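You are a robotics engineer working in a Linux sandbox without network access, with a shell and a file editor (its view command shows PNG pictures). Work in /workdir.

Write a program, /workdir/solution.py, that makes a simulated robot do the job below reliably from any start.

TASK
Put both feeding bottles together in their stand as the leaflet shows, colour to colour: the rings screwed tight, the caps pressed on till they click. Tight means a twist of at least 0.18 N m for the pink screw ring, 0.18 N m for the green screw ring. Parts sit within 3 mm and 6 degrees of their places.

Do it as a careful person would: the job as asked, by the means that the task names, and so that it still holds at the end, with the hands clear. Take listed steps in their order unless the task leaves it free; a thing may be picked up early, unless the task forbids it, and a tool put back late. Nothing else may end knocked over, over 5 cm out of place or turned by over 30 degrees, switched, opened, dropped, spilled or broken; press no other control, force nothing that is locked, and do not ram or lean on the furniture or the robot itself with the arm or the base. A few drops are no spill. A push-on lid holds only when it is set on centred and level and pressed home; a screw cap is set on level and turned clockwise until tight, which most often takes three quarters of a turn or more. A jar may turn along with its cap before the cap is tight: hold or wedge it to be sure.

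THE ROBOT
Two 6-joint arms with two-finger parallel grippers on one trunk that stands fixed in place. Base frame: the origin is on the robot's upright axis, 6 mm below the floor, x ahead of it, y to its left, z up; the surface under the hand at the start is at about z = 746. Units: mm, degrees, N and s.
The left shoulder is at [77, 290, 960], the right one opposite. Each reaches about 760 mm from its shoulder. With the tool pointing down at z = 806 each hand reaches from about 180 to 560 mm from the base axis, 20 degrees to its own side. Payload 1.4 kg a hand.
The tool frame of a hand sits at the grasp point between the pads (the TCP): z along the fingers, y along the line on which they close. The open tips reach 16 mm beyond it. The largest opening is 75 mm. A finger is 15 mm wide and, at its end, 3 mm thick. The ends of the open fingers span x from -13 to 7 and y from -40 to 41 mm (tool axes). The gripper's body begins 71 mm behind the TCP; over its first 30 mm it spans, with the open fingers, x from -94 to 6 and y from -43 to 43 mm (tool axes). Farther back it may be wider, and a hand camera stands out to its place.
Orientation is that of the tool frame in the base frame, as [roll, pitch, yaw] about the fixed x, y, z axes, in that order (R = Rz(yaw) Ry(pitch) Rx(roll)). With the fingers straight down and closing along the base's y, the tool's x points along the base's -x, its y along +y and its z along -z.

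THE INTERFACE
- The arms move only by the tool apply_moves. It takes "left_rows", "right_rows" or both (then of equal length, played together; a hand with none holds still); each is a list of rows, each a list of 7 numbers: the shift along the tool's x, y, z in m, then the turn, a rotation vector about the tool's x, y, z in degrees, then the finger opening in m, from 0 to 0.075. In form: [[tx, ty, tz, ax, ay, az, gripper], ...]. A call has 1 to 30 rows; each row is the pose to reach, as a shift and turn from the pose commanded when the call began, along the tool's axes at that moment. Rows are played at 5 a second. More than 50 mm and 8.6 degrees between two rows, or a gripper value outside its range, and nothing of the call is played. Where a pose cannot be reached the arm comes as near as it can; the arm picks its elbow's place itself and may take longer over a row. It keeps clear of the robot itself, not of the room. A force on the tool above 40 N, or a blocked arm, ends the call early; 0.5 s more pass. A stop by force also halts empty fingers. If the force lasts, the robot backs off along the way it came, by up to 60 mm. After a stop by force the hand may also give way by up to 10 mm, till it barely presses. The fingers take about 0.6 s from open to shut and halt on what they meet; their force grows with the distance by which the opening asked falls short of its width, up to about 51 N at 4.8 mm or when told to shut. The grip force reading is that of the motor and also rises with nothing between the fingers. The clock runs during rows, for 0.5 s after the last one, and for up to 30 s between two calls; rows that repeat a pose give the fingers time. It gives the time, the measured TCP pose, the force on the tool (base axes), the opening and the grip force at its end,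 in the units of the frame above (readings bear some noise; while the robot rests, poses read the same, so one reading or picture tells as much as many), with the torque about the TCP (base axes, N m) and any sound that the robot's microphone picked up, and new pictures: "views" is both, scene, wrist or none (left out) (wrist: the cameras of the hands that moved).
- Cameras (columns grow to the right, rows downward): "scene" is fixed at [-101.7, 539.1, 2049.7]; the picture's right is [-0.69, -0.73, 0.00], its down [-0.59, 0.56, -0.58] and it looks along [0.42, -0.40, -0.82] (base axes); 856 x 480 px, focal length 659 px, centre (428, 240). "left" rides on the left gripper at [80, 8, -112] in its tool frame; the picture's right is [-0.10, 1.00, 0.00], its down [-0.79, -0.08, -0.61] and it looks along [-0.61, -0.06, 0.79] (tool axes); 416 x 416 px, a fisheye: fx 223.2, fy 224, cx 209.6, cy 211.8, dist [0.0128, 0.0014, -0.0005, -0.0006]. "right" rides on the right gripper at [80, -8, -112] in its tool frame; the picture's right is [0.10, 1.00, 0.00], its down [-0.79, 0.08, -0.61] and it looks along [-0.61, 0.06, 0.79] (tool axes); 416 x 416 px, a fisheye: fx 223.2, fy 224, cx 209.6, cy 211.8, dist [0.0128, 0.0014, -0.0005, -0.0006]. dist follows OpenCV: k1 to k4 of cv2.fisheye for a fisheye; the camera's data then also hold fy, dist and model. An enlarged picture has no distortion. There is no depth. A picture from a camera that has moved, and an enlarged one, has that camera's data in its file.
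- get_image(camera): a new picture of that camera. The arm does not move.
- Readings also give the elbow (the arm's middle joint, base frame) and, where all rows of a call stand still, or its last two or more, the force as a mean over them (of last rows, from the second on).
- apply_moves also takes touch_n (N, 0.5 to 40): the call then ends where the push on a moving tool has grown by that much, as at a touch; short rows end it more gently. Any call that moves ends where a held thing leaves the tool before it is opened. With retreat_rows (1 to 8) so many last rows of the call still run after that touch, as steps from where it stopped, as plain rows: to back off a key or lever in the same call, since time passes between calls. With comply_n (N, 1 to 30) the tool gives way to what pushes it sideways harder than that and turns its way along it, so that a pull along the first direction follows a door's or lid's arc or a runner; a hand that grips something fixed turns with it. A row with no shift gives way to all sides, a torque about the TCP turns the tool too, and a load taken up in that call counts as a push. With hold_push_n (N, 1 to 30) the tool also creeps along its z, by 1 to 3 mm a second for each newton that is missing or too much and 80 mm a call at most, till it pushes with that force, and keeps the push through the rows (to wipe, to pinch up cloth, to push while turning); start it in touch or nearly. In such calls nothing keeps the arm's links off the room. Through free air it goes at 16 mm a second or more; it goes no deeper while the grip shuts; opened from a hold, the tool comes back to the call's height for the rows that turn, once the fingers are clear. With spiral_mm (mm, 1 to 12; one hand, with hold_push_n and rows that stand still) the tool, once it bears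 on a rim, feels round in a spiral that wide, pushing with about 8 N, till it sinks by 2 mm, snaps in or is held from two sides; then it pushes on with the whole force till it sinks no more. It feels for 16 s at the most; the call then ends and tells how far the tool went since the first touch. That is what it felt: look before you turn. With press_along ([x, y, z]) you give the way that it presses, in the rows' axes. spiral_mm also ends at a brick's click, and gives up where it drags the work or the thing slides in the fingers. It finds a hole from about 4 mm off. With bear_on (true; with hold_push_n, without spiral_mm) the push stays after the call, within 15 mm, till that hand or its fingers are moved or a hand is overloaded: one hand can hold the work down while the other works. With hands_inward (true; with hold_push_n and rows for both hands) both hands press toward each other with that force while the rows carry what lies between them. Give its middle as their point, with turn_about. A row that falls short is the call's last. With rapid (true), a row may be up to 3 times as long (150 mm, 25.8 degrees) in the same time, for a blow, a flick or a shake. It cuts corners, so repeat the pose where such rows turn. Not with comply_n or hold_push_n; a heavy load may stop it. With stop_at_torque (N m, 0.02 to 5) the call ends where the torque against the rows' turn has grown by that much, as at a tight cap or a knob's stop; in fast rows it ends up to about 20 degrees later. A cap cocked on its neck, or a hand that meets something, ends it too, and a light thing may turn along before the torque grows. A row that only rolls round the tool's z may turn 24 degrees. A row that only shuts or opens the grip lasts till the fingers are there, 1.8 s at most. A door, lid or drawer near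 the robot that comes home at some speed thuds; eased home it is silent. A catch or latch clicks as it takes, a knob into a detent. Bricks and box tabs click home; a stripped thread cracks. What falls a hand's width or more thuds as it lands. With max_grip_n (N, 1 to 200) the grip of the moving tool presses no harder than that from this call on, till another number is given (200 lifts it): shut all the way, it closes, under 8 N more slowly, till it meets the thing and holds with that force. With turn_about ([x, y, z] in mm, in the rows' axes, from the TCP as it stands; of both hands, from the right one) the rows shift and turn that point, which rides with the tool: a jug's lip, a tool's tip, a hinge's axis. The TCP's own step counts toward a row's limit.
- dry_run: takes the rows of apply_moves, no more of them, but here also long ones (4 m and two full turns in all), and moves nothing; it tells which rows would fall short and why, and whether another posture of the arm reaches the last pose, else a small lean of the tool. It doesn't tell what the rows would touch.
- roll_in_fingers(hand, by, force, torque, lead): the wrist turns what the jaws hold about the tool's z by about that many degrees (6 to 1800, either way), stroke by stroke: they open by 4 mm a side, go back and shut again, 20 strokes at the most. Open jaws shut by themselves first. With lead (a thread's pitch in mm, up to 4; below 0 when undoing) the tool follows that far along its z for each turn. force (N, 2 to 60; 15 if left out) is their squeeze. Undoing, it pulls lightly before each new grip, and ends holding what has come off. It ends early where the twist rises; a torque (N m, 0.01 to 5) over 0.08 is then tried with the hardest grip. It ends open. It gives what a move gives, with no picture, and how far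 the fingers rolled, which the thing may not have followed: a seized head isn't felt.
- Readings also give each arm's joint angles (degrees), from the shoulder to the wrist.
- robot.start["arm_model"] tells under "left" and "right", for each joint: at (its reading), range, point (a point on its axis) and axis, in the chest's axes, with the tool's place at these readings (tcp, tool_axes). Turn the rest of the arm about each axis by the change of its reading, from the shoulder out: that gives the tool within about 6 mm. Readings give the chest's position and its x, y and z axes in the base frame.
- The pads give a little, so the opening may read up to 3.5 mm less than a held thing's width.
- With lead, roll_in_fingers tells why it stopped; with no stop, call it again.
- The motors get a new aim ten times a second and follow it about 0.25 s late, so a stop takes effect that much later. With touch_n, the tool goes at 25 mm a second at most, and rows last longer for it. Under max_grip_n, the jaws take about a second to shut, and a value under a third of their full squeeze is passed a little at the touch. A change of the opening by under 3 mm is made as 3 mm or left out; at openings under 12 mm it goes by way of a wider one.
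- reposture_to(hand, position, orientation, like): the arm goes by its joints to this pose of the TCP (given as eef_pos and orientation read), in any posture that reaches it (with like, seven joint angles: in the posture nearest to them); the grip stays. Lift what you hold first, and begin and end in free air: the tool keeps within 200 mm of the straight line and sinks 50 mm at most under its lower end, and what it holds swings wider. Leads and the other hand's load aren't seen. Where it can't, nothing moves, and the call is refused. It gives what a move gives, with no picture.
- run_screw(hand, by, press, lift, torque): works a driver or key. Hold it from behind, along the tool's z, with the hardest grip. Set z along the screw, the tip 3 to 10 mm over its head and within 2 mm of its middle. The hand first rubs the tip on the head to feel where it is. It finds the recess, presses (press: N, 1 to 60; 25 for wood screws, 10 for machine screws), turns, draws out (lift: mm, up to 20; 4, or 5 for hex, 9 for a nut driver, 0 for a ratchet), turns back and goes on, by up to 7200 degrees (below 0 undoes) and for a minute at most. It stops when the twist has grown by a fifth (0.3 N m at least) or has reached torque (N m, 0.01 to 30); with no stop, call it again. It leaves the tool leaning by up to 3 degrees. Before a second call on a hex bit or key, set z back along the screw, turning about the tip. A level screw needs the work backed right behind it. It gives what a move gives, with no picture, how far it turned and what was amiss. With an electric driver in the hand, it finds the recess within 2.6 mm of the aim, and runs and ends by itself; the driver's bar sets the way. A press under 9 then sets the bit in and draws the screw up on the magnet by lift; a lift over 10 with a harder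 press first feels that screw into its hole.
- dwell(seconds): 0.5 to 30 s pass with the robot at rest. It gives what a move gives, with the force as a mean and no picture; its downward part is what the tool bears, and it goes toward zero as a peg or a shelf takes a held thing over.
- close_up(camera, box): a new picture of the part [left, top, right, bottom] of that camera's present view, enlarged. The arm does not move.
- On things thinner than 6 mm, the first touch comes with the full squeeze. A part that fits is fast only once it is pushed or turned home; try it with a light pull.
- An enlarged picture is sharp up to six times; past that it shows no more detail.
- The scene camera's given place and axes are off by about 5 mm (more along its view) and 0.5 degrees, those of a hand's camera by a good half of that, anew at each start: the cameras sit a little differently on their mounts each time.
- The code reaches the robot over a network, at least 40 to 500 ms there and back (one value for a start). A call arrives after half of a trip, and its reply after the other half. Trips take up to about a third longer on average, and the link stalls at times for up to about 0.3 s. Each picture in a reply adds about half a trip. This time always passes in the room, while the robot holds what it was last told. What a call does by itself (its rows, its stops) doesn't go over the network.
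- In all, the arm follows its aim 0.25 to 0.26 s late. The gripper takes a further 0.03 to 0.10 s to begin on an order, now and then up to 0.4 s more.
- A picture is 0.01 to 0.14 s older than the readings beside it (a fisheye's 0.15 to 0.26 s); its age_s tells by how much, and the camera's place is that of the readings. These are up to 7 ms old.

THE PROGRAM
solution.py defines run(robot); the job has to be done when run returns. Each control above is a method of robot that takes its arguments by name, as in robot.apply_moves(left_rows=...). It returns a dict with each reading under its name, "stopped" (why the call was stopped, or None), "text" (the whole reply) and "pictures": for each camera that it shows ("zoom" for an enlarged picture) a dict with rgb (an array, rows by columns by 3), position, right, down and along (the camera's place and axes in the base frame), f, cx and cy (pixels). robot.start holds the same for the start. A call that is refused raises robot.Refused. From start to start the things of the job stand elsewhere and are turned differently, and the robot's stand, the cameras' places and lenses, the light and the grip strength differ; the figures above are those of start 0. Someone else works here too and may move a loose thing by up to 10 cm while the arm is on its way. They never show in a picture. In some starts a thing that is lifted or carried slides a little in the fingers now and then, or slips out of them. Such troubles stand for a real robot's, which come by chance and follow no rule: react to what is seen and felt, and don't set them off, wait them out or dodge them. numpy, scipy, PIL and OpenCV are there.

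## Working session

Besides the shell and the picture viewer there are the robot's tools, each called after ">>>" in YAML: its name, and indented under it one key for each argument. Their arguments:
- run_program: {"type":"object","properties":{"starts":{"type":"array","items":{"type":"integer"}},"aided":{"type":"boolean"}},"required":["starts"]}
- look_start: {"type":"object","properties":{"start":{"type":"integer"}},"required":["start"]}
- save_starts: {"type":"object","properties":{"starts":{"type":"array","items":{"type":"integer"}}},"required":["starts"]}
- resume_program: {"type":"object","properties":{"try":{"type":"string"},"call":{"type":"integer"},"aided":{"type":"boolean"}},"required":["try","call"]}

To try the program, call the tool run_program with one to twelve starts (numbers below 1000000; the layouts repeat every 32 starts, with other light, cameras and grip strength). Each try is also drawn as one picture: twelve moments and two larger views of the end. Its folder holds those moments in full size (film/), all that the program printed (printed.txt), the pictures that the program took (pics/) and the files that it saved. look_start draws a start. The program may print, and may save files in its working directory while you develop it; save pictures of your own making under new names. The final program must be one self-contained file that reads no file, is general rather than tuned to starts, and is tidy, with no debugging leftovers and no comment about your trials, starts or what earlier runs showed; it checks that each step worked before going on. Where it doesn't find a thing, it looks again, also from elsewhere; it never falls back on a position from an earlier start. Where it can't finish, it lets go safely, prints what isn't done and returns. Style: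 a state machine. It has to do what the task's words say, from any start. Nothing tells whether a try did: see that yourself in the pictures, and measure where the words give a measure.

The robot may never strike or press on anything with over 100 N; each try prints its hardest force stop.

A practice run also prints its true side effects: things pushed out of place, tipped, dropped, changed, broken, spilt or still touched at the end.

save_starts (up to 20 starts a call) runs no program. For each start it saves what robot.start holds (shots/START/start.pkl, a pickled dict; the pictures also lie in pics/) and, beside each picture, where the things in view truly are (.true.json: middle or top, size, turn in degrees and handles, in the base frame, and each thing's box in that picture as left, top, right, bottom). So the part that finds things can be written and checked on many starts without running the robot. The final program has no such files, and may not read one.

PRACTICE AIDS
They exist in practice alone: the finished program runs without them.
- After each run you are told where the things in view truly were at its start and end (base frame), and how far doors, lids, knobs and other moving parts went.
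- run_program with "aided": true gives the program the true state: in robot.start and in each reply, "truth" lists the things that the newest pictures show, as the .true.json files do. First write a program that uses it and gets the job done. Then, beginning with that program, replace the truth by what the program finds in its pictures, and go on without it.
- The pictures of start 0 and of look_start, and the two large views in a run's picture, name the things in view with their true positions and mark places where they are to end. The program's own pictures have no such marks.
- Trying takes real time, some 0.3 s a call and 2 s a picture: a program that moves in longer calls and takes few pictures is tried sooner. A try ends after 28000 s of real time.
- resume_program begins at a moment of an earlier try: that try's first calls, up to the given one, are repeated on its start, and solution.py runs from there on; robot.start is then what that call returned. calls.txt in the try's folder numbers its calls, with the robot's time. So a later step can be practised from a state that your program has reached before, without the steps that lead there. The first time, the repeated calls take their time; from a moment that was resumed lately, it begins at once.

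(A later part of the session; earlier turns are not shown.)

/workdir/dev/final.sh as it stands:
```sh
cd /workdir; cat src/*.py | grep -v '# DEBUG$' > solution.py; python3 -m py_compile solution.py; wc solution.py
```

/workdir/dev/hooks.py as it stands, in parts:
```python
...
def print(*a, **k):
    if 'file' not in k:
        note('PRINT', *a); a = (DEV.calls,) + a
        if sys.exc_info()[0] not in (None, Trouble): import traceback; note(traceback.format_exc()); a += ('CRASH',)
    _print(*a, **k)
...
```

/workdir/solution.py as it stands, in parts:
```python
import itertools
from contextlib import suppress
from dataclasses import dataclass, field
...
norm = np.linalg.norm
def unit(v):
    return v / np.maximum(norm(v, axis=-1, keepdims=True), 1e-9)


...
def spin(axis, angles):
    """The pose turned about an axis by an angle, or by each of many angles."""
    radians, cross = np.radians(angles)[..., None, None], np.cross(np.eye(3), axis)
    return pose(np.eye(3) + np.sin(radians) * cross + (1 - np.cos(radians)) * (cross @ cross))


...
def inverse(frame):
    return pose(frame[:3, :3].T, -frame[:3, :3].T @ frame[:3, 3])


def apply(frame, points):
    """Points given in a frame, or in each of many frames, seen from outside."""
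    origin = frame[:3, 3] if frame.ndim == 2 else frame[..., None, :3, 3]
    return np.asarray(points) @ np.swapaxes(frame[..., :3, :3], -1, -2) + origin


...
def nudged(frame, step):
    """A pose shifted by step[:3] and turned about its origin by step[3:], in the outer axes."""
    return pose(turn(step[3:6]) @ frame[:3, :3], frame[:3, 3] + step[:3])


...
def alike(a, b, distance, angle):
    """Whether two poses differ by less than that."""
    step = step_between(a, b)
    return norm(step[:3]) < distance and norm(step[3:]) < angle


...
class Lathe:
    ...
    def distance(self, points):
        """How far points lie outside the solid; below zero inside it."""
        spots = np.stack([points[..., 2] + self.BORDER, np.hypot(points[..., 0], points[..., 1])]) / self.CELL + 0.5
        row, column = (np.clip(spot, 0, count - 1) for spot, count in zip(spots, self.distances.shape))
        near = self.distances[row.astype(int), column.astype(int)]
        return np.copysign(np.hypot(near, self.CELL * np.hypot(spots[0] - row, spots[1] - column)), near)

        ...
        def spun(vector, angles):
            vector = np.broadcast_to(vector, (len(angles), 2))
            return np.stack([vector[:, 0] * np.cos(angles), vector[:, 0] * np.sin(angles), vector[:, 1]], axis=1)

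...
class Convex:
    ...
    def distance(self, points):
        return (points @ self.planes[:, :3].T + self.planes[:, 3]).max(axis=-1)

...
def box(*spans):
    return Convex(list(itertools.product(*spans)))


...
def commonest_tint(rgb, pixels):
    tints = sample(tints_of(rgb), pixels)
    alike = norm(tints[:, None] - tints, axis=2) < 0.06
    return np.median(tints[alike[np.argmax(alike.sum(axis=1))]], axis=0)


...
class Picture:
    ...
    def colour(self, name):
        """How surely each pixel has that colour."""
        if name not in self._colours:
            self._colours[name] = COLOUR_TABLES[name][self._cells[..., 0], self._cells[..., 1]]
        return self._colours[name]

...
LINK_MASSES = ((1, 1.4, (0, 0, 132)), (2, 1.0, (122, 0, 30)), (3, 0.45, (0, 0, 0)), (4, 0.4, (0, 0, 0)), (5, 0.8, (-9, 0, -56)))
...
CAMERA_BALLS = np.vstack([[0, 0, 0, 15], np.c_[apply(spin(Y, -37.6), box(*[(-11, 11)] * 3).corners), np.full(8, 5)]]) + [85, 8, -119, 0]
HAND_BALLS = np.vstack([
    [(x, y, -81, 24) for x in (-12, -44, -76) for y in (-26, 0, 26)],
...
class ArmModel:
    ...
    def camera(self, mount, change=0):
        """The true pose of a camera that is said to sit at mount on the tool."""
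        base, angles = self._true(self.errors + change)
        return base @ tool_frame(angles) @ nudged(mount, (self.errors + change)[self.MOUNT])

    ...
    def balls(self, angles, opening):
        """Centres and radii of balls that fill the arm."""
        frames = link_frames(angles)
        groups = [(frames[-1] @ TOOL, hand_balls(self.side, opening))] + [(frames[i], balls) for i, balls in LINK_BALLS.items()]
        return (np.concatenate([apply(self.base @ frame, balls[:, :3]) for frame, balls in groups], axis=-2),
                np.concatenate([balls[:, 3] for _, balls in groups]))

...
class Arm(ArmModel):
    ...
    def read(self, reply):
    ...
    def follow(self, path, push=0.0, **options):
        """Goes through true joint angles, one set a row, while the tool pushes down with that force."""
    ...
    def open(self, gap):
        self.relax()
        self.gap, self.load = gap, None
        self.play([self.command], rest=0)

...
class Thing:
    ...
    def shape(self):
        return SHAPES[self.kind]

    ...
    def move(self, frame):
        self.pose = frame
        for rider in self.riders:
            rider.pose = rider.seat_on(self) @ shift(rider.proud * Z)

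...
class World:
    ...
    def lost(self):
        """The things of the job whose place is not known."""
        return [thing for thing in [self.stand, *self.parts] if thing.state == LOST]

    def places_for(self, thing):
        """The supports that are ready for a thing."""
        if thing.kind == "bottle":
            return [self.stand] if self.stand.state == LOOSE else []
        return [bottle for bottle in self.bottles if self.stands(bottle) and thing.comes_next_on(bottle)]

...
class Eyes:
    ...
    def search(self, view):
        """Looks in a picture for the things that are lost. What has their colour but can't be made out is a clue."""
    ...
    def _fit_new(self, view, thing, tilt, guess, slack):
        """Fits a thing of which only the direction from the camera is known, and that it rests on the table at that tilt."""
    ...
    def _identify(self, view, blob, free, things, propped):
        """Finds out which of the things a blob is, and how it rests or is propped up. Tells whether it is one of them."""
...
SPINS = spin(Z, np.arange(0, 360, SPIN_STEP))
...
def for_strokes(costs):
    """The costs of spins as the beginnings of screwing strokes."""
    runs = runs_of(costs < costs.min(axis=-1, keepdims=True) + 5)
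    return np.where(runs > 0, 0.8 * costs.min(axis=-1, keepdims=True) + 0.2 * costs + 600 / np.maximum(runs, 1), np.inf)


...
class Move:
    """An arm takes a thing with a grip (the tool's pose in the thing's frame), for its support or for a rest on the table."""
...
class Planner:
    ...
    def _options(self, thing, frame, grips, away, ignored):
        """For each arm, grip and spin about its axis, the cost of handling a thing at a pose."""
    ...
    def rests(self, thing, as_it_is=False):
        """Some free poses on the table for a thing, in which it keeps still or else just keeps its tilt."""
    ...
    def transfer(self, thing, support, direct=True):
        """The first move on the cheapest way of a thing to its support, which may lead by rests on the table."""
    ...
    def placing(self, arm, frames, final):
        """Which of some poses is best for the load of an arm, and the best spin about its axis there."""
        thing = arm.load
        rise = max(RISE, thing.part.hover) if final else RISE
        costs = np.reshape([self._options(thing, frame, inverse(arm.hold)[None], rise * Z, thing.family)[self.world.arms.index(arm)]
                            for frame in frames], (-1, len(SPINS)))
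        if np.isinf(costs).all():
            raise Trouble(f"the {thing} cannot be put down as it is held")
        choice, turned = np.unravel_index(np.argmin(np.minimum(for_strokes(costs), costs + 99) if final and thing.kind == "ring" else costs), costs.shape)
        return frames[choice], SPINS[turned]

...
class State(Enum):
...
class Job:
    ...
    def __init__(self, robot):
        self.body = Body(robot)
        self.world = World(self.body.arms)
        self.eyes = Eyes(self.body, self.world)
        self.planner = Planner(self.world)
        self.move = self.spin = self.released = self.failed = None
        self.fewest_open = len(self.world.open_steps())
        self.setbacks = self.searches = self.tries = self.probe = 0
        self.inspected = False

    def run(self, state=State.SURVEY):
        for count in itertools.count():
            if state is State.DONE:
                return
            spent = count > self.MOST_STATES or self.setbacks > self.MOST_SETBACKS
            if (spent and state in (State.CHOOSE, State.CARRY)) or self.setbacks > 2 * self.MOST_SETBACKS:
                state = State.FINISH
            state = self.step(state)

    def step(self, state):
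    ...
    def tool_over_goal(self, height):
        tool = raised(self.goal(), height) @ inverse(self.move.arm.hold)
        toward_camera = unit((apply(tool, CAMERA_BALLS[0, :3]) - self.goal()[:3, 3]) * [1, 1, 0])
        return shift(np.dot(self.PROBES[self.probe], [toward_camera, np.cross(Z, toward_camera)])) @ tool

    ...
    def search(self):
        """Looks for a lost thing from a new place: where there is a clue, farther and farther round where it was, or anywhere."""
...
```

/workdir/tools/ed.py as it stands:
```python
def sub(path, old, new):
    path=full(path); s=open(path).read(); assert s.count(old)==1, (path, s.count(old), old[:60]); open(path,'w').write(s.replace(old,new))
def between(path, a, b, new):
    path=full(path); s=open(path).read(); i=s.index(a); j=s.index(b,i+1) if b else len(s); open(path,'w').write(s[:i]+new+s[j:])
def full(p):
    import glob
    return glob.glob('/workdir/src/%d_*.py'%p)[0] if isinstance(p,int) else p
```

```bash
cd /workdir && cp solution.py /tmp/before_tidy.py && cp -r src /tmp/src_before_tidy && for f in src/*.py; do awk -v f=$f 'length>120 {print f":"FNR":"length": "$0}' $f; done | cut -c5-; cat dev/hooks.py | head -80; python3 -c "import black" ; python3 -c "import yapf"; which ruff
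```

```text
20_shapes.py:73:127:             return normals[i, 0] * (distance * np.cos(angles - bearing) - radii[i]) + normals[i, 1] * (eye[2] - heights[i]) > 0
20_shapes.py:94:121:             pieces.append((spun(self.profile[i], angles), spun([1, 0], angles + np.pi / 2), spun(outward, angles), name))
20_shapes.py:101:132:                 pieces.append((along, spun(ways[i], angles), spun(normals[i], angles), colour if self.faces[i] == PAINT else "any"))
20_shapes.py:148:128:             pieces.append((points, np.tile(unit(end - start), (count, 1)), unit(points - np.mean(border, axis=(0, 1))), colour))
20_shapes.py:157:129:         super().__init__([point + side * self.HALF_WIDTH * Y for point in (0 * X, self.DEPTH * X, self.TOP) for side in (1, -1)])
20_shapes.py:171:130:         super().__init__(np.vstack([circle(self.RADIUS, z, 16) + hole for hole in self.HOLES.values() for z in (0, self.HEIGHT)]))
30_vision.py:204:133:     moves = np.stack([((picture.project(points + 0.05 * axis) - pixels) * normals).sum(axis=1) / 0.05 for axis in (X, Y, Z)], axis=1)
30_vision.py:256:132:             step = np.linalg.solve(weight + prior, slopes.T @ (weights * offsets) + prior @ np.r_[step_between(frame, guess), 0, 0])
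30_vision.py:262:122:     filled = sum(sample(picture.colour(name), inside[edges.colours == name]).sum() for name in set(edges.colours[~plain]))
40_kinematics.py:10:128: LINK_MASSES = ((1, 1.4, (0, 0, 132)), (2, 1.0, (122, 0, 30)), (3, 0.45, (0, 0, 0)), (4, 0.4, (0, 0, 0)), (5, 0.8, (-9, 0, -56)))
40_kinematics.py:22:136: CAMERA_BALLS = np.vstack([[0, 0, 0, 15], np.c_[apply(spin(Y, -37.6), box(*[(-11, 11)] * 3).corners), np.full(8, 5)]]) + [85, 8, -119, 0]
40_kinematics.py:36:123:     turns = (place @ spin(axis, angle) for place, axis, angle in zip(JOINT_PLACES, JOINT_AXES, np.moveaxis(angles, -1, 0)))
40_kinematics.py:52:133:     bend = np.arccos(np.clip((out ** 2 + up ** 2 - upper ** 2 - fore ** 2) / (2 * upper * fore), -1, np.cos(np.radians(LEAST_BEND))))
40_kinematics.py:75:125:     return sum((np.arange(6) <= link) * np.cross(axes, apply(frames[link], place) - frames[:, :3, 3])[:, 2] * -0.00981 * mass
40_kinematics.py:115:123:         base[:3, 3] += errors[self.BASE][:3] + (self.shoulder @ tool_frame(self.zeroed) - base @ tool_frame(zeroed))[:3, 3]
40_kinematics.py:134:130:         return np.array([step_between(camera, self.camera(mount, change)) for change in 0.01 * np.eye(len(self.errors))]).T / 0.01
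40_kinematics.py:151:128:         groups = [(frames[-1] @ TOOL, hand_balls(self.side, opening))] + [(frames[i], balls) for i, balls in LINK_BALLS.items()]
50_arm.py:9:121:     # How far each joint trails its command (degrees): by dry friction, and by friction and droop for each N m of weight.
50_arm.py:66:128:                                orientation=self.reply[f"{self.name}_orientation"], like=self.reply[f"{self.name}_joint angles"])
50_arm.py:92:121:         self.follow(np.array([np.interp(gone / gone[-1] * lengths[-1], lengths, joint) for joint in points.T]).T, rest=2)
50_arm.py:116:129:                 jogs.append((norm(used @ jog - error) ** 2 + effects * chosen @ (0.02 * jog ** 2 + (0.05 * friction) ** 2), jog))
60_world.py:54:134:         return norm(apply(off, self.part.holds[0] * Z)[:2]) < aside and -5 < off[2, 3] < above and angle_between(off[:3, 2], Z) < tilt
60_world.py:165:133:         return any(bottle.state != LOST and bottle.shape.distance(apply(inverse(bottle.pose), point)) < 0 for bottle in self.bottles)
60_world.py:214:137:         return [(SHELF, np.eye(4))] + [(t.shape, t.pose) for t in self.things + self.foreseen if t.pose is not None and t not in ignored]
60_world.py:233:135:             rows, columns = np.nonzero(((centres + reach > corners.min(axis=0)) & (centres - reach < corners.max(axis=0))).all(axis=2))
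60_world.py:240:122:             gaps.append(gap_to(apply(frame, shape.corners), lambda points: shape.distance(apply(inverse(frame), points))))
60_world.py:244:134:             gaps.append(gap_to(np.vstack([others - 60, others + 60]), lambda points: (cdist(points, others) - sizes).min(axis=1) - 5))
70_eyes.py:49:123:             spots = np.array(list(itertools.product(range(380, 580, 15), range(-350, 351, 20), [self.world.table.height])))
70_eyes.py:101:142:         flaws = (doubt_of(0.25, 0.25, 0.25, 1, 1, 1) + np.outer(depth, depth)) * (60 if thing.colour == "grey" else 9 if thing.carrier else 1)
70_eyes.py:120:125:         return fit.good or fit.seen < 0.4 or (close and ((fit.likely and not strict) or bool(steady and fit.support > 0.35)))
70_eyes.py:145:124:             fits += [fit_from(raised(frame @ about(pivot, tilt), rise), 6) for tilt in circle(28, 0, 6) for rise in (5, 25)]
70_eyes.py:180:124:             arm.hold = inverse(arm.tool) @ nudged(thing.pose, np.linalg.solve(np.linalg.inv(doubt) + weight, weight @ miss))
70_eyes.py:189:127:                 lost = {t.kind: t for t in self.world.things if t.state == LOST and t.colour == colour and t.kind != "leaflet"}
70_eyes.py:190:127:                 fallen = [thing for thing in lost.values() if self.thorough and thing.pose is not None and thing.kind in PARTS]
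70_eyes.py:191:133:                 if not self._identify(view, blob, free, lost.values(), False) and not self._identify(view, blob, free, fallen, True):
70_eyes.py:231:136:                     yield cv2.drawContours(blob, cv2.findContours(blob, cv2.RETR_EXTERNAL, cv2.CHAIN_APPROX_SIMPLE)[0], -1, 1, -1), spot
70_eyes.py:248:125:         """Fits a thing of which only the direction from the camera is known, and that it rests on the table at that tilt."""
70_eyes.py:264:122:         """Finds out which of the things a blob is, and how it rests or is propped up. Tells whether it is one of them."""
70_eyes.py:269:142:                 laid = sorted((self._lay_over(view, blob, free, thing.shape, tilt, bearing) for bearing in bearings), key=lambda one: -one[0])
70_eyes.py:272:141:         rough = [(self._fit_new(view, thing, tilt, frame, slack), thing, tilt) for overlap, thing, tilt, frame in guesses if overlap > least]
70_eyes.py:273:123:         rough = sorted((one for one in rough if one[0].merit > 0.55 and one[0].seen > 0.55), key=lambda one: -one[0].merit)
70_eyes.py:280:130:         fit, thing, tilt = max(((self._fit_new(close, thing, tilt, frame, slack), thing, tilt) for thing, tilt, frame in guesses),
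70_eyes.py:298:131:         inside, outside = (np.array_split(view.project(apply(frames, edges.points + way * edges.outward)), 4) for way in (-14, 14))
70_eyes.py:299:146:         scores = [(sample(view.colour("grey"), a) * sample(view.colour("table"), b) * view.shows(a)).sum(axis=1) for a, b in zip(inside, outside)]
80_planner.py:30:126:     """An arm takes a thing with a grip (the tool's pose in the thing's frame), for its support or for a rest on the table."""
80_planner.py:56:121:         """The table surely reaches between the things that stand on it. The nearest of them may be close to its edge."""
80_planner.py:57:125:         seen = [thing.pose[:2, 3] for thing in self.world.things if thing.state == LOOSE and thing is not self.world.leaflet]
80_planner.py:88:124:             cost[uneven < 15] = self.strain(arm, tools[uneven < 15], thing.part.opening, away, [*ignored, *self.world.arms])
80_planner.py:97:126:             gaps = np.min([member.shape.distance(apply(inverse(member.pose) @ thing.pose @ tools, balls[:, :3])) - balls[:, 3]
80_planner.py:130:130:             costs = self._options(thing, thing.pose, varied, self.way_up(thing), self.world.foreseen) + (skews[:, None] / 25) ** 2
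80_planner.py:150:139:             stops = np.reshape([self._options(thing, rest, grips, RISE * Z, thing.family).min(axis=2) for rest in rests], (-1, *end.shape))
80_planner.py:157:137:         return Move(totals.min(), self.world.arms[arm], thing, takes[arm, grip], *((None, rests[stop - 1]) if stop else (support, None)))
80_planner.py:171:123:         tilts, swings, across, back, lengths = self.random.uniform((62, -45, -45, 4, 6), (74, 45, 4, 45, 35), (count, 5)).T
80_planner.py:189:122:         world.foreseen = bottles + [Thing("teat", "amber", raised(bottle.pose, PARTS["teat"].seat)) for bottle in bottles]
80_planner.py:197:139:                     moves = [move for move in [self.transfer(thing, bottles[thing.colour == "green"], direct=False)] if move.cost < np.inf]
80_planner.py:205:137:         costs = (for_strokes(costs) if to_screw else costs) + (grip_costs + self.daring * self.random.random(costs.shape[:2]))[..., None]
80_planner.py:213:132:         costs = np.reshape([self._options(thing, frame, inverse(arm.hold)[None], rise * Z, thing.family)[self.world.arms.index(arm)]
80_planner.py:217:154:         choice, turned = np.unravel_index(np.argmin(np.minimum(for_strokes(costs), costs + 99) if final and thing.kind == "ring" else costs), costs.shape)
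80_planner.py:225:125:         costs = self.strain(arm, turned(np.arange(10, 250, 5)), arm.opening, CLEAR * Z, [*arm.load.family, *self.world.arms])
80_planner.py:234:129:                   @ spin(X, self.random.uniform(-35, 35, count)) @ spin(Y, self.random.uniform(-25, 25, count)))[:, None] @ SPINS
80_planner.py:285:133:         nodes = ends[0] + shares * (ends[1] - ends[0]) + self.random.normal(size=(300, 6)) * self.random.uniform(1, 6, (300, 1)) ** 2
90_job.py:34:124:     LOOKOUTS = ((-20, 330, 100, 32, 0, 0), (-45, 270, 50, 8, 0, 0), (-50, 400, 60, 25, 10, -55), (15, 330, 60, 25, -10, 50))
90_job.py:39:126:     # Where a part is tried while it strikes its support: toward the camera, which judges distance least well, and aside (mm).
90_job.py:101:122:         arm = min(self.world.arms, key=lambda arm: norm(spot - arm.shoulder[:2, 3]) + self.planner.random.uniform(0, 200))
90_job.py:170:128:         begun = [rider for bottle in world.bottles for rider in bottle.riders if rider.kind == kind and (kind, bottle) in steps]
90_job.py:185:130:         """Looks for a lost thing from a new place: where there is a clue, farther and farther round where it was, or anywhere."""
90_job.py:269:140:         if (move.support and move.support not in self.world.places_for(arm.load)) or not alike(planned, self.tool_over_goal(hover), 15, 10):
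90_job.py:318:124:         arm.follow([path[0], path[0], *path], push=self.SCREW_PUSH * (1.6 if ring.turned > self.THREAD_TURN else 1), rest=2)
90_job.py:406:129:         carrying = self.failed in (State.LIFT, State.CARRY, State.SET_DOWN, State.ALIGN, State.LOWER, State.CLAMP, State.TIGHTEN)
# ======== development hooks
import os, pickle, time, sys
np.set_printoptions(suppress=True, precision=1, linewidth=220)
START = int(os.getcwd().split('start')[-1].split('_')[0])
class DEV: calls = 0; truth = None; log = open('log.txt', 'w'); moved = set(); aided = False; watch = False; verbose = False
def note(*a): print(DEV.calls, *a, file=DEV.log, flush=True)
def wrap(cls, name):
    def deco(f):
        old = getattr(cls, name); setattr(cls, name, lambda *a, **k: f(old, *a, **k))
    return deco
@wrap(Body, 'call')
def _(old, self, control, **k):
    DEV.calls += 1
    if control == 'apply_moves' and DEV.aided and DEV.watch: k['views'] = 'wrist'
    r = old(self, control, **k)
    if 'truth' in r: DEV.truth = r['truth']['things'] if isinstance(r['truth'], dict) else r['truth']
    ex = [l for l in r['text'].split('\n') if not l.startswith(('left_', 'right_', 'time_s', 'chest', 'left joints allow', 'right joints allow', 'picture', 'stops so far'))]
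    if ex and control not in ('close_up', 'get_image'): note('   !!', control, [e[:200] for e in ex])
    return r
def true_error(thing, frame):
    c = apply(frame, thing.shape.middle); ts = [t for t in (DEV.truth or []) if t['name'].endswith(thing.kind) and (thing.colour not in ('pink', 'green') or thing.colour in t['name'])]
    if not ts: return ''
    t = min(ts, key=lambda t: norm(t['centre'] - c)); return f"err {c - t['centre']} tilt {angle_between(frame[:3, 2], Z):.0f}/{t['tilt']}"
@wrap(Eyes, '_view')
def _(old, self, arm, shot):
    v = old(self, arm, shot); v.number = DEV.calls; v.drawn = cv2.resize(shot['rgb'][..., ::-1], None, fx=1.5, fy=1.5); v.lines = 0; save_view(v); v.shot = {k: x for k, x in shot.items() if k != 'rgb'}; cv2.imwrite(f'v/{v.number:04d}.png', shot['rgb']); return v
def save_view(v): os.makedirs('v', exist_ok=True); cv2.imwrite(f'v/{v.number:04d}.jpg', v.drawn)
def draw_fit(v, thing, fit):
    if not hasattr(fit, 'trace') or getattr(fit, 'drawn', 0): return
    fit.drawn = 1; _, px, ok = fit.trace
    for u, a in zip(px, ok): cv2.circle(v.drawn, tuple(np.int32(((u + .5) * 1.5 - .5) * 16)), 12, (0, 255, 255) if a == 1 else (255, 255, 0) if a else (0, 0, 255), -1, 16, 4)
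    v.lines += 1; cv2.putText(v.drawn, f'{thing} {fit.support:.2f} {fit.seen:.2f}', (4, 620 - 16 * v.lines), 0, .5, (255, 255, 0)); save_view(v)
@wrap(Eyes, 'fit')
def _(old, self, view, thing, *a, **k):
    TRACES.clear(); f = old(self, view, thing, *a, **k)
    if TRACES: f.trace = TRACES[0]
    return f
@wrap(Eyes, 'measure')
def _(old, self, view, thing, *a, **k):
    f = old(self, view, thing, *a, **k)
    if not f.good and (f.seen > .6 or view.fisheye is None): note('   miss', thing, f'{f.support:.2f} {f.seen:.2f}'); draw_fit(view, thing, f)
    return f
@wrap(Eyes, '_fit_new')
def _(old, self, view, thing, tilt, guess, slack):
    f = old(self, view, thing, tilt, guess, slack)
    if view.fisheye is None and f.support > .6: note('     cand', thing, tilt, f'{f.support:.2f} {f.detail:.2f} {f.seen:.2f}')
    return f
@wrap(Belief, 'correct')
def _(old, self, slopes, miss, weight):
    DEV.surprise = miss @ np.linalg.solve(np.eye(6) + weight @ self.doubt_about(slopes), weight) @ miss
    return old(self, slopes, miss, weight)
@wrap(Eyes, 'learn')
def _(old, self, view, thing, fit):
    old(self, view, thing, fit); draw_fit(view, thing, fit)
    if view.fisheye is None or DEV.surprise > 12 or thing.kind == 'leaflet': note('   saw', view.arm.name[0], thing, f'{fit.support:.2f} {fit.seen:.2f} s{DEV.surprise:.0f}', thing.middle, true_error(thing, thing.pose))
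@wrap(Thing, 'become')
def _(old, self, state):
    if state == LOST and self.state != HELD: note('   LOST', self)
    old(self, state)
@wrap(World, 'lay')
def _(old, self, thing, frame, tilt, *a): note('   FOUND', thing, tilt); old(self, thing, frame, tilt, *a)
def report(world):
    for arm in world.arms: note(arm.name, np.array2string(np.delete(arm.errors, np.r_[12:18]), precision=2))
    note('table', round(world.table.height, 1))
    for t in world.things: note(' ', t, t.state, *((t.middle, true_error(t, t.pose)) if t.pose is not None else ()))

import zlib, io
def off(a, b): return step_between(b, a)
@wrap(Arm, 'settle')
def _(old, self, target, *a, **k):
    e, n = off(self.tool, target), DEV.calls; old(self, target, *a, **k); note('   settle', e, '->', off(self.tool, target), DEV.calls - n)
@wrap(Arm, 'line')
def _(old, self, *a, **k): old(self, *a, **k); note('   line', off(self.tool, a[-1]), 'F', self.wrench[:3], self.opening)
@wrap(Arm, 'shut')
def _(old, self, *a): old(self, *a); note('   shut', self.opening)
@wrap(Arm, 'follow')
def _(old, self, path, *a, **k):
    old(self, path, *a, **k)
    if DEV.state in (State.TIGHTEN, State.PRESS, State.SCREW):
        o = DEV.job.world.other(self)Traceback (most recent call last):
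  File "<string>", line 1, in <module>
    import black
ModuleNotFoundError: No module named 'black'
Traceback (most recent call last):
  File "<string>", line 1, in <module>
    import yapf
ModuleNotFoundError: No module named 'yapf'
which: no ruff in (/usr/local/sbin:/usr/local/bin:/usr/sbin:/usr/bin:/sbin:/bin)
```

```bash
cd /workdir && cat > /tmp/wrap.py <<'EOF'
import glob, io, tokenize
F = {f.split('/')[1][:2]: f for f in glob.glob('src/*.py')}
L = {k: open(f).read().split('\n') for k, f in F.items()}
def indent_for(head):
    st = []
    inq = None
    for i, c in enumerate(head):
        if inq:
            if c == inq: inq = None
        elif c in '"\'': inq = c
        elif c in '([{': st.append(i)
        elif c in ')]}' and st: st.pop()
    return st[-1] + 1 if st else None
def brk(k, n, marker, paren=None):
    s = L[k][n - 1]
    if paren:
        i = s.index(paren) + len(paren)
        s = s[:i] + '(' + (s[i:-1] + '):' if s.endswith(':') else s[i:] + ')')
    assert s.count(marker) == 1, (k, n, marker, s.count(marker))
    i = s.index(marker); ind = indent_for(s[:i])
    if ind is None: ind = len(s) - len(s.lstrip())
    L[k][n - 1] = s[:i].rstrip() + '\n' + ' ' * ind + s[i:]
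def put(k, n, text): 
    s = L[k][n - 1]; pad = ' ' * (len(s) - len(s.lstrip()))
    L[k][n - 1] = '\n'.join(pad + t if t else '' for t in text.split('\n'))
brk('20', 73, '+ normals[i, 1] *', 'return ')
brk('20', 94, 'spun(outward')
brk('20', 101, 'colour if')
brk('20', 148, 'unit(points -')
brk('20', 157, 'for point')
brk('20', 171, 'for hole')
brk('30', 204, 'for axis in')
brk('30', 256, 'slopes.T @')
brk('30', 262, 'for name')
brk('40', 10, '(4, 0.4')
brk('40', 22, 'np.c_[')
brk('40', 36, 'for place')
brk('40', 52, '-1, np.cos')
put('40', 75, 'return sum((np.arange(6) <= link) * np.cross(axes, apply(frames[link], place) - frames[:, :3, 3])[:, 2]')
put('40', 76, '* -0.00981 * mass for link, mass, place in LINK_MASSES)')
brk('40', 115, '+ (self.shoulder', '+= ')
brk('40', 134, 'for change')
brk('40', 151, '+ [(frames[i]', 'groups = ')
put('50', 9, '# How far each joint trails its command (degrees): by dry friction, and by friction and droop per N m of weight.')
put('50', 66, 'orientation=self.reply[f"{self.name}_orientation"],\nlike=self.reply[f"{self.name}_joint angles"])')
brk('50', 92, 'for joint in')
brk('50', 116, '+ effects')
brk('60', 54, 'and angle_between', 'return ')
brk('60', 165, 'for bottle')
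brk('60', 214, 'if t.pose is')
brk('60', 233, '& (centres')
brk('60', 240, 'lambda')
brk('60', 244, 'lambda')
brk('70', 49, '[self.world.table')
brk('70', 101, '* (60', 'flaws = ')
brk('70', 120, 'or (close', 'return ')
brk('70', 145, 'for tilt')
brk('70', 189, 'if t.state')
brk('70', 190, 'if self.thorough')
put('70', 191, 'if (not self._identify(view, blob, free, lost.values(), False)\n        and not self._identify(view, blob, free, fallen, True)):')
brk('70', 269, 'key=')
brk('70', 272, 'for overlap')
brk('70', 273, 'key=')
put('70', 280, 'fit, thing, tilt = max(((self._fit_new(close, thing, tilt, frame, slack), thing, tilt)\n                        for thing, tilt, frame in guesses),')
brk('70', 298, 'for way')
brk('70', 299, 'for a, b')
brk('80', 57, 'if thing.state')
brk('80', 88, '[*ignored')
put('80', 97, 'gaps = np.min([member.shape.distance(apply(inverse(member.pose) @ thing.pose @ tools, balls[:, :3]))')
put('80', 98, '- balls[:, 3] for member in thing.family], axis=0)')
brk('80', 130, '+ (skews', 'costs = ')
brk('80', 150, 'for rest in')
brk('80', 171, '(count, 5)')
brk('80', 189, 'for bottle')
brk('80', 205, '+ (grip_costs', 'costs = ')
put('80', 213, 'costs = np.reshape([self._options(thing, frame, inverse(arm.hold)[None], rise * Z, thing.family)[self.world.arms.index(arm)]')
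brk('80', 225, '[*arm.load')
put('80', 234, '@ spin(X, self.random.uniform(-35, 35, count))\n@ spin(Y, self.random.uniform(-25, 25, count)))[:, None] @ SPINS')
brk('80', 285, '+ self.random.normal', 'nodes = ')
brk('90', 34, '(-50, 400')
put('90', 39, '# Where a part is tried while it strikes its support (mm): toward the camera, which judges distance least well,\n# and aside.')
brk('90', 101, 'key=')
brk('90', 170, 'if rider.kind')
put('90', 269, 'if ((move.support and move.support not in self.world.places_for(arm.load))\n        or not alike(planned, self.tool_over_goal(hover), 15, 10)):')
brk('90', 406, 'State.LOWER')
for k, f in F.items(): open(f, 'w').write('\n'.join(L[k]))
EOF
python3 /tmp/wrap.py && bash dev/final.sh && python3 -c "
import ast
print(ast.dump(ast.parse(open('solution.py').read()))==ast.dump(ast.parse(open('/tmp/before_tidy.py').read())))" && for f in src/*.py; do awk -v f=$f 'length>120 {print f":"FNR":"length": "$0}' $f; done | cut -c5-; cat tools/ed.py; sed -n 80,200p dev/hooks.py
```

```text
  2358  13483 117911 solution.py
True
40_kinematics.py:24:121:                           np.c_[apply(spin(Y, -37.6), box(*[(-11, 11)] * 3).corners), np.full(8, 5)]]) + [85, 8, -119, 0]
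70_eyes.py:184:124:             arm.hold = inverse(arm.tool) @ nudged(thing.pose, np.linalg.solve(np.linalg.inv(doubt) + weight, weight @ miss))
70_eyes.py:238:136:                     yield cv2.drawContours(blob, cv2.findContours(blob, cv2.RETR_EXTERNAL, cv2.CHAIN_APPROX_SIMPLE)[0], -1, 1, -1), spot
70_eyes.py:255:125:         """Fits a thing of which only the direction from the camera is known, and that it rests on the table at that tilt."""
70_eyes.py:271:122:         """Finds out which of the things a blob is, and how it rests or is propped up. Tells whether it is one of them."""
80_planner.py:30:126:     """An arm takes a thing with a grip (the tool's pose in the thing's frame), for its support or for a rest on the table."""
80_planner.py:56:121:         """The table surely reaches between the things that stand on it. The nearest of them may be close to its edge."""
80_planner.py:161:137:         return Move(totals.min(), self.world.arms[arm], thing, takes[arm, grip], *((None, rests[stop - 1]) if stop else (support, None)))
80_planner.py:203:139:                     moves = [move for move in [self.transfer(thing, bottles[thing.colour == "green"], direct=False)] if move.cost < np.inf]
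80_planner.py:220:132:         costs = np.reshape([self._options(thing, frame, inverse(arm.hold)[None], rise * Z, thing.family)[self.world.arms.index(arm)]
80_planner.py:224:154:         choice, turned = np.unravel_index(np.argmin(np.minimum(for_strokes(costs), costs + 99) if final and thing.kind == "ring" else costs), costs.shape)
90_job.py:189:130:         """Looks for a lost thing from a new place: where there is a clue, farther and farther round where it was, or anywhere."""
90_job.py:323:124:         arm.follow([path[0], path[0], *path], push=self.SCREW_PUSH * (1.6 if ring.turned > self.THREAD_TURN else 1), rest=2)
def sub(path, old, new):
    path=full(path); s=open(path).read(); assert s.count(old)==1, (path, s.count(old), old[:60]); open(path,'w').write(s.replace(old,new))
def between(path, a, b, new):
    path=full(path); s=open(path).read(); i=s.index(a); j=s.index(b,i+1) if b else len(s); open(path,'w').write(s[:i]+new+s[j:])
def full(p):
    import glob
    return glob.glob('/workdir/src/%d_*.py'%p)[0] if isinstance(p,int) else p
        o = DEV.job.world.other(self)
        note('   follow', off(self.tool, self.base @ tool_frame(path[-1])), 'lead', self.command - self.readings, 'W', self.wrench * [1, 1, 1, 10, 10, 10], *((o.wrench * [1, 1, 1, 10, 10, 10], o.command - o.readings) if DEV.state == State.TIGHTEN else ()))
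@wrap(Eyes, 'find_in_hand')
def _(old, self, view):
    arm = view.arm; h = arm.hold; DEV.fits = []; r = old(self, view); f = max(DEV.fits, key=lambda f: f.merit); draw_fit(view, arm.load, f)
    P = shift(apply(inverse(h), PAD))
    note('   in hand', r, arm.load, f'{f.support:.2f} {f.seen:.2f}', [f is g for g in DEV.fits].index(True), off(arm.hold @ P, h @ P), true_error(arm.load, arm.load.pose) if DEV.aided else ''); return r
@wrap(Eyes, 'find_at')
def _(old, self, view, thing, frame):
    DEV.fits = []; r = old(self, view, thing, frame)
    if not r: draw_fit(view, thing, DEV.fits[0])
    P = shift(thing.part.holds[0] * Z if thing.kind in PARTS else 0 * Z)
    note('   find_at', r, thing, [f'{f.support:.2f} {f.seen:.2f}' for f in DEV.fits[:2]], off(thing.pose @ P, frame @ P)); return r
DEV.fits = []; DEV.state = None
@wrap(Eyes, 'fit')
def _(old, self, *a, **k): f = old(self, *a, **k); DEV.fits = DEV.fits[-40:] + [f]; return f
DEV.cases = open('cases.pkl', 'wb')
@wrap(Eyes, 'fit')
def _(old, self, view, thing, guess, doubt, shape=None):
    f = old(self, view, thing, guess, doubt, shape); w = self.world; fr = sys._getframe(); names = []
    while fr: names.append(fr.f_code.co_name); fr = fr.f_back
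    pickle.dump(dict(n=view.number, shot=view.shot, place=view.place, tint=view.table_tint, i=w.things.index(thing), guess=guess, doubt=doubt, share=shape and shape.factors[1], why=[n for n in names if n not in ('_', '<lambda>', '<genexpr>')][:3],
                     things=[(t.pose, t.state) for t in w.things], arms=[(a.base, a.angles, a.opening) for a in w.arms], fit=(f.pose, f.support, f.seen)), DEV.cases); DEV.cases.flush(); return f
DEV.moves = open('moves.pkl', 'wb')
@wrap(Arm, 'play')
def _(old, self, commands, *a, **k):
    fr = sys._getframe(); names = []
    while fr: names.append(fr.f_code.co_name); fr = fr.f_back
    d = dict(arm=self.name, why=[n for n in names if n not in ('_', '<lambda>')][:3], c0=self.command, r0=self.readings, commands=np.array(commands), t0=self.reply['time_s'], stiction=np.copy(self.stiction))
    old(self, commands, *a, **k)
    pickle.dump(dict(d, n=DEV.calls, c1=self.command, r1=self.readings, wrench=self.wrench, opening=self.opening, t1=self.reply['time_s'], load=self.load and self.load.kind), DEV.moves); DEV.moves.flush()
class Pk(pickle.Pickler):
    def persistent_id(s, o):
        if o is DEV.robot: return ('robot',)
        if isinstance(o, type) and globals().get(o.__name__) is o and o.__module__ == Job.__module__: return ('cls', o.__name__)
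        if isinstance(o, np.ndarray) and o.size > 100000: return ('img', o.shape)
class Unpk(pickle.Unpickler):
    def persistent_load(s, p): return DEV.robot if p[0] == 'robot' else globals()[p[1]] if p[0] == 'cls' else np.zeros(p[1], np.float32)
_print = print
def print(*a, **k):
    if 'file' not in k:
        note('PRINT', *a); a = (DEV.calls,) + a
        if sys.exc_info()[0] not in (None, Trouble): import traceback; note(traceback.format_exc()); a += ('CRASH',)
    _print(*a, **k)
@wrap(Job, 'step')
def _(old, self, state):
    os.makedirs('st', exist_ok=True); b = io.BytesIO(); Pk(b).dump((self, state, DEV.calls)); open(f'st/{DEV.calls:04d}_{state.name}', 'wb').write(zlib.compress(b.getvalue(), 1))
    DEV.state, m = state, self.move
    extra = (m.arm.name, m.thing, 'to', m.support or m.rest[:3, 3], f'cost {m.cost:.0f} alpha {np.degrees(np.arctan2(-m.grip[2, 0], -m.grip[2, 2])):.0f} h {apply(m.grip, PAD)[2]:.0f}', m.arm.angles_for(m.thing.pose @ m.grip).round(), f'turned {m.thing.turned:.0f} proud {m.thing.proud:.1f}' * (m.thing.state == SEATED)) if state == State.PICK else ()
    note(state.name, *extra); return old(self, state)
def run(robot):
    DEV.robot = robot; DEV.aided = 'truth' in robot.start
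    if robot.start['time_s'] > 0:
        import glob
        job, state, DEV.calls = Unpk(io.BytesIO(zlib.decompress(open(glob.glob('/workdir/runs/' + open('/workdir/dev/resume.txt').read().strip())[0], 'rb').read()))).load()
    else: job, state = Job(robot), State.SURVEY
    DEV.job = job
    try: job.run(state)
    except Exception as e:
        import traceback; note(traceback.format_exc()); _print('CRASH', repr(e)[:200])
    finally: report(job.world); note('cpu', time.process_time())
```

```bash
cd /workdir && cat > /tmp/wrap2.py <<'EOF'
import sys; sys.path.insert(0,'tools')
from ed import *
between(40, 'CAMERA_BALLS = ', 'HAND_BALLS = ', '''CAMERA_CORNERS = apply(spin(Y, -37.6), box(*[(-11, 11)] * 3).corners)
CAMERA_BALLS = np.vstack([[0, 0, 0, 15], np.c_[CAMERA_CORNERS, np.full(8, 5)]]) + [85, 8, -119, 0]
''')
sub(70, '''            arm.hold = inverse(arm.tool) @ nudged(thing.pose, np.linalg.solve(np.linalg.inv(doubt) + weight, weight @ miss))
''', '''            step = np.linalg.solve(np.linalg.inv(doubt) + weight, weight @ miss)
            arm.hold = inverse(arm.tool) @ nudged(thing.pose, step)
''')
sub(70, '''                    yield cv2.drawContours(blob, cv2.findContours(blob, cv2.RETR_EXTERNAL, cv2.CHAIN_APPROX_SIMPLE)[0], -1, 1, -1), spot
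''', '''                    border = cv2.findContours(blob, cv2.RETR_EXTERNAL, cv2.CHAIN_APPROX_SIMPLE)[0]
                    yield cv2.drawContours(blob, border, -1, 1, -1), spot
''')
sub(70, 'Fits a thing of which only the direction from the camera is known, and that it rests on the table at that tilt.',
        'Fits a thing that rests on the table at that tilt, in about the guessed direction from the camera.')
sub(70, 'Finds out which of the things a blob is, and how it rests or is propped up. Tells whether it is one of them.',
        'Tells whether a blob is one of the things, and notes how that rests or is propped up.')
sub(80, '''An arm takes a thing with a grip (the tool's pose in the thing's frame), for its support or for a rest on the table.''',
        '''An arm takes a thing with a grip (the tool's pose in its frame), for a support or for a rest on the table.''')
sub(80, 'The table surely reaches between the things that stand on it. The nearest of them may be close to its edge.',
        'The table surely reaches between the things on it. The nearest of them may be close to its edge.')
sub(80, '''        return Move(totals.min(), self.world.arms[arm], thing, takes[arm, grip], *((None, rests[stop - 1]) if stop else (support, None)))
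''', '''        place = (None, rests[stop - 1]) if stop else (support, None)
        return Move(totals.min(), self.world.arms[arm], thing, takes[arm, grip], *place)
''')
sub(80, '''                    moves = [move for move in [self.transfer(thing, bottles[thing.colour == "green"], direct=False)] if move.cost < np.inf]
''', '''                    move = self.transfer(thing, bottles[thing.colour == "green"], direct=False)
                    moves = [move] if move.cost < np.inf else []
''')
sub(80, '''        thing = arm.load
        rise = ''', '''        thing, grips, index = arm.load, inverse(arm.hold)[None], self.world.arms.index(arm)
        rise = ''')
sub(80, '''self._options(thing, frame, inverse(arm.hold)[None], rise * Z, thing.family)[self.world.arms.index(arm)]''',
        '''self._options(thing, frame, grips, rise * Z, thing.family)[index]''')
sub(80, '''        choice, turned = np.unravel_index(np.argmin(np.minimum(for_strokes(costs), costs + 99) if final and thing.kind == "ring" else costs), costs.shape)
''', '''        if final and thing.kind == "ring":
            costs = np.minimum(for_strokes(costs), costs + 99)
        choice, turned = np.unravel_index(np.argmin(costs), costs.shape)
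''')
sub(90, 'Looks for a lost thing from a new place: where there is a clue, farther and farther round where it was, or anywhere.',
        'Looks for a lost thing from a new place: at a clue, ever farther round where it was, or anywhere.')
sub(90, '''        arm.follow([path[0], path[0], *path], push=self.SCREW_PUSH * (1.6 if ring.turned > self.THREAD_TURN else 1), rest=2)
''', '''        push = self.SCREW_PUSH * (1.6 if ring.turned > self.THREAD_TURN else 1)
        arm.follow([path[0], path[0], *path], push, rest=2)
''')
sub(10, 'import itertools\n', '''"""Puts two feeding bottles together in their stand: bottles, tubes, teats, screw rings and caps, colour to colour.

The hand cameras find the parts by fitting their shapes to the pictures, and the same fits teach the program the
errors of its arms. Each ring is screwed down in the stand and tightened while the other hand holds its bottle; each
cap is pressed till it clicks. The state machine is the class Job at the end of the file.
"""
import itertools
''')
sub(90, '''        self.inspected = False

    def run(self, state=State.SURVEY):
        for count in itertools.count():
            if state is State.DONE:
                return
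            spent = count > self.MOST_STATES or self.setbacks > self.MOST_SETBACKS
            if (spent and state in (State.CHOOSE, State.CARRY)) or self.setbacks > 2 * self.MOST_SETBACKS:
                state = State.FINISH
            state = self.step(state)
''', '''        self.state, self.inspected = State.SURVEY, False

    def run(self):
        for count in itertools.count():
            if self.state is State.DONE:
                return
            spent = count > self.MOST_STATES or self.setbacks > self.MOST_SETBACKS
            if (spent and self.state in (State.CHOOSE, State.CARRY)) or self.setbacks > 2 * self.MOST_SETBACKS:
                self.state = State.FINISH
            self.state = self.step(self.state)
''')
sub('/workdir/dev/hooks.py', "    try: job.run(state)", "    job.state = state\n    try: job.run()")
sub(30, '''    alike = norm(tints[:, None] - tints, axis=2) < 0.06
    return np.median(tints[alike[np.argmax(alike.sum(axis=1))]], axis=0)''', '''    similar = norm(tints[:, None] - tints, axis=2) < 0.06
    return np.median(tints[similar[np.argmax(similar.sum(axis=1))]], axis=0)''')
EOF
python3 /tmp/wrap2.py && bash dev/final.sh && awk 'length>120' solution.py | wc -l; python3 - <<'EOF'
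import ast, re, difflib, builtins, symtable
src=open('/workdir/solution.py').read()
a=ast.unparse(ast.parse(open('/tmp/before_tidy.py').read())).split('\n'); b=ast.unparse(ast.parse(src)).split('\n')
print('\n'.join(l[:200] for l in difflib.unified_diff(a,b,n=0,lineterm='') if not l.startswith('@@')))
t=ast.parse(src)
names=set()
for n in ast.walk(t):
    if isinstance(n,(ast.FunctionDef,ast.ClassDef)): names.add(n.name)
    elif isinstance(n,ast.Name) and isinstance(n.ctx,ast.Store): names.add(n.id)
    elif isinstance(n,ast.Attribute) and isinstance(n.ctx,ast.Store): names.add(n.attr)
    elif isinstance(n,ast.alias): names.add(n.asname or n.name)
    elif isinstance(n,ast.arg): names.add(n.arg)
loads={n.id for n in ast.walk(t) if isinstance(n,ast.Name) and isinstance(n.ctx,ast.Load)}|{n.attr for n in ast.walk(t) if isinstance(n,ast.Attribute) and isinstance(n.ctx,ast.Load)}
print('never loaded:', sorted(names-loads))
top=symtable.symtable(src,'s','exec'); G={s.get_name() for s in top.get_symbols() if s.is_assigned() or s.is_imported() or s.is_namespace()}
def walk(tb):
    for s in tb.get_symbols():
        if s.is_global() and s.get_name() not in G and not hasattr(builtins,s.get_name()): print('undefined',tb.get_name(),s.get_name())
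        if tb.get_type()=='function' and s.is_local() and not s.is_referenced() and not any(s.get_name() in c.get_identifiers() for c in tb.get_children()) and s.get_name() not in ('_','self','.0'): print('unused',tb.get_name(),s.get_name())
    for c in tb.get_children(): walk(c)
walk(top)
print([l for l in src.split('\n') if re.search(r'DEBUG|TRACES|truth|open\(["\']|trial|start \d', l)])
EOF
```

```text
  2371  13570 118487 solution.py
0
--- 
+++ 
+"""Puts two feeding bottles together in their stand: bottles, tubes, teats, screw rings and caps, colour to colour.
+
+The hand cameras find the parts by fitting their shapes to the pictures, and the same fits teach the program the
+errors of its arms. Each ring is screwed down in the stand and tightened while the other hand holds its bottle; each
+cap is pressed till it clicks. The state machine is the class Job at the end of the file.
+"""
-    alike = norm(tints[:, None] - tints, axis=2) < 0.06
-    return np.median(tints[alike[np.argmax(alike.sum(axis=1))]], axis=0)
+    similar = norm(tints[:, None] - tints, axis=2) < 0.06
+    return np.median(tints[similar[np.argmax(similar.sum(axis=1))]], axis=0)
-CAMERA_BALLS = np.vstack([[0, 0, 0, 15], np.c_[apply(spin(Y, -37.6), box(*[(-11, 11)] * 3).corners), np.full(8, 5)]]) + [85, 8, -119, 0]
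+CAMERA_CORNERS = apply(spin(Y, -37.6), box(*[(-11, 11)] * 3).corners)
+CAMERA_BALLS = np.vstack([[0, 0, 0, 15], np.c_[CAMERA_CORNERS, np.full(8, 5)]]) + [85, 8, -119, 0]
-            arm.hold = inverse(arm.tool) @ nudged(thing.pose, np.linalg.solve(np.linalg.inv(doubt) + weight, weight @ miss))
+            step = np.linalg.solve(np.linalg.inv(doubt) + weight, weight @ miss)
+            arm.hold = inverse(arm.tool) @ nudged(thing.pose, step)
-                    yield (cv2.drawContours(blob, cv2.findContours(blob, cv2.RETR_EXTERNAL, cv2.CHAIN_APPROX_SIMPLE)[0], -1, 1, -1), spot)
+                    border = cv2.findContours(blob, cv2.RETR_EXTERNAL, cv2.CHAIN_APPROX_SIMPLE)[0]
+                    yield (cv2.drawContours(blob, border, -1, 1, -1), spot)
-        """Fits a thing of which only the direction from the camera is known, and that it rests on the table at that tilt."""
+        """Fits a thing that rests on the table at that tilt, in about the guessed direction from the camera."""
-        """Finds out which of the things a blob is, and how it rests or is propped up. Tells whether it is one of them."""
+        """Tells whether a blob is one of the things, and notes how that rests or is propped up."""
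-    """An arm takes a thing with a grip (the tool's pose in the thing's frame), for its support or for a rest on the table."""
+    """An arm takes a thing with a grip (the tool's pose in its frame), for a support or for a rest on the table."""
-        """The table surely reaches between the things that stand on it. The nearest of them may be close to its edge."""
+        """The table surely reaches between the things on it. The nearest of them may be close to its edge."""
-        return Move(totals.min(), self.world.arms[arm], thing, takes[arm, grip], *((None, rests[stop - 1]) if stop else (support, None)))
+        place = (None, rests[stop - 1]) if stop else (support, None)
+        return Move(totals.min(), self.world.arms[arm], thing, takes[arm, grip], *place)
-                    moves = [move for move in [self.transfer(thing, bottles[thing.colour == 'green'], direct=False)] if move.cost < np.inf]
+                    move = self.transfer(thing, bottles[thing.colour == 'green'], direct=False)
+                    moves = [move] if move.cost < np.inf else []
-        thing = arm.load
+        thing, grips, index = (arm.load, inverse(arm.hold)[None], self.world.arms.index(arm))
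-        costs = np.reshape([self._options(thing, frame, inverse(arm.hold)[None], rise * Z, thing.family)[self.world.arms.index(arm)] for frame in frames], (-1, len(SPINS)))
+        costs = np.reshape([self._options(thing, frame, grips, rise * Z, thing.family)[index] for frame in frames], (-1, len(SPINS)))
-        choice, turned = np.unravel_index(np.argmin(np.minimum(for_strokes(costs), costs + 99) if final and thing.kind == 'ring' else costs), costs.shape)
+        if final and thing.kind == 'ring':
+            costs = np.minimum(for_strokes(costs), costs + 99)
+        choice, turned = np.unravel_index(np.argmin(costs), costs.shape)
-        self.inspected = False
-
-    def run(self, state=State.SURVEY):
+        self.state, self.inspected = (State.SURVEY, False)
+
+    def run(self):
-            if state is State.DONE:
+            if self.state is State.DONE:
-            if spent and state in (State.CHOOSE, State.CARRY) or self.setbacks > 2 * self.MOST_SETBACKS:
-                state = State.FINISH
-            state = self.step(state)
+            if spent and self.state in (State.CHOOSE, State.CARRY) or self.setbacks > 2 * self.MOST_SETBACKS:
+                self.state = State.FINISH
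+            self.state = self.step(self.state)
-        """Looks for a lost thing from a new place: where there is a clue, farther and farther round where it was, or anywhere."""
+        """Looks for a lost thing from a new place: at a clue, ever farther round where it was, or anywhere."""
-        arm.follow([path[0], path[0], *path], push=self.SCREW_PUSH * (1.6 if ring.turned > self.THREAD_TURN else 1), rest=2)
+        push = self.SCREW_PUSH * (1.6 if ring.turned > self.THREAD_TURN else 1)
+        arm.follow([path[0], path[0], *path], push, rest=2)
never loaded: ['_', '__str__', 'align', 'check', 'choose', 'clamp', 'finish', 'inspect', 'lift', 'pick', 'press', 'recover', 'screw', 'survey', 'tighten']
unused border eye
unused outline eye
unused outline colour
unused colour_tables total
unused edge_slopes picture
unused edge_slopes pixels
unused edge_slopes normals
unused camera_slopes camera
unused travel gone
unused open_steps done
unused solids ignored
unused room points
unused _fit_about frame
unused fits doubt
unused _identify least
unused runs_of good
unused _grips balls
unused placing grips
unused placing index
unused placing rise
[]
```

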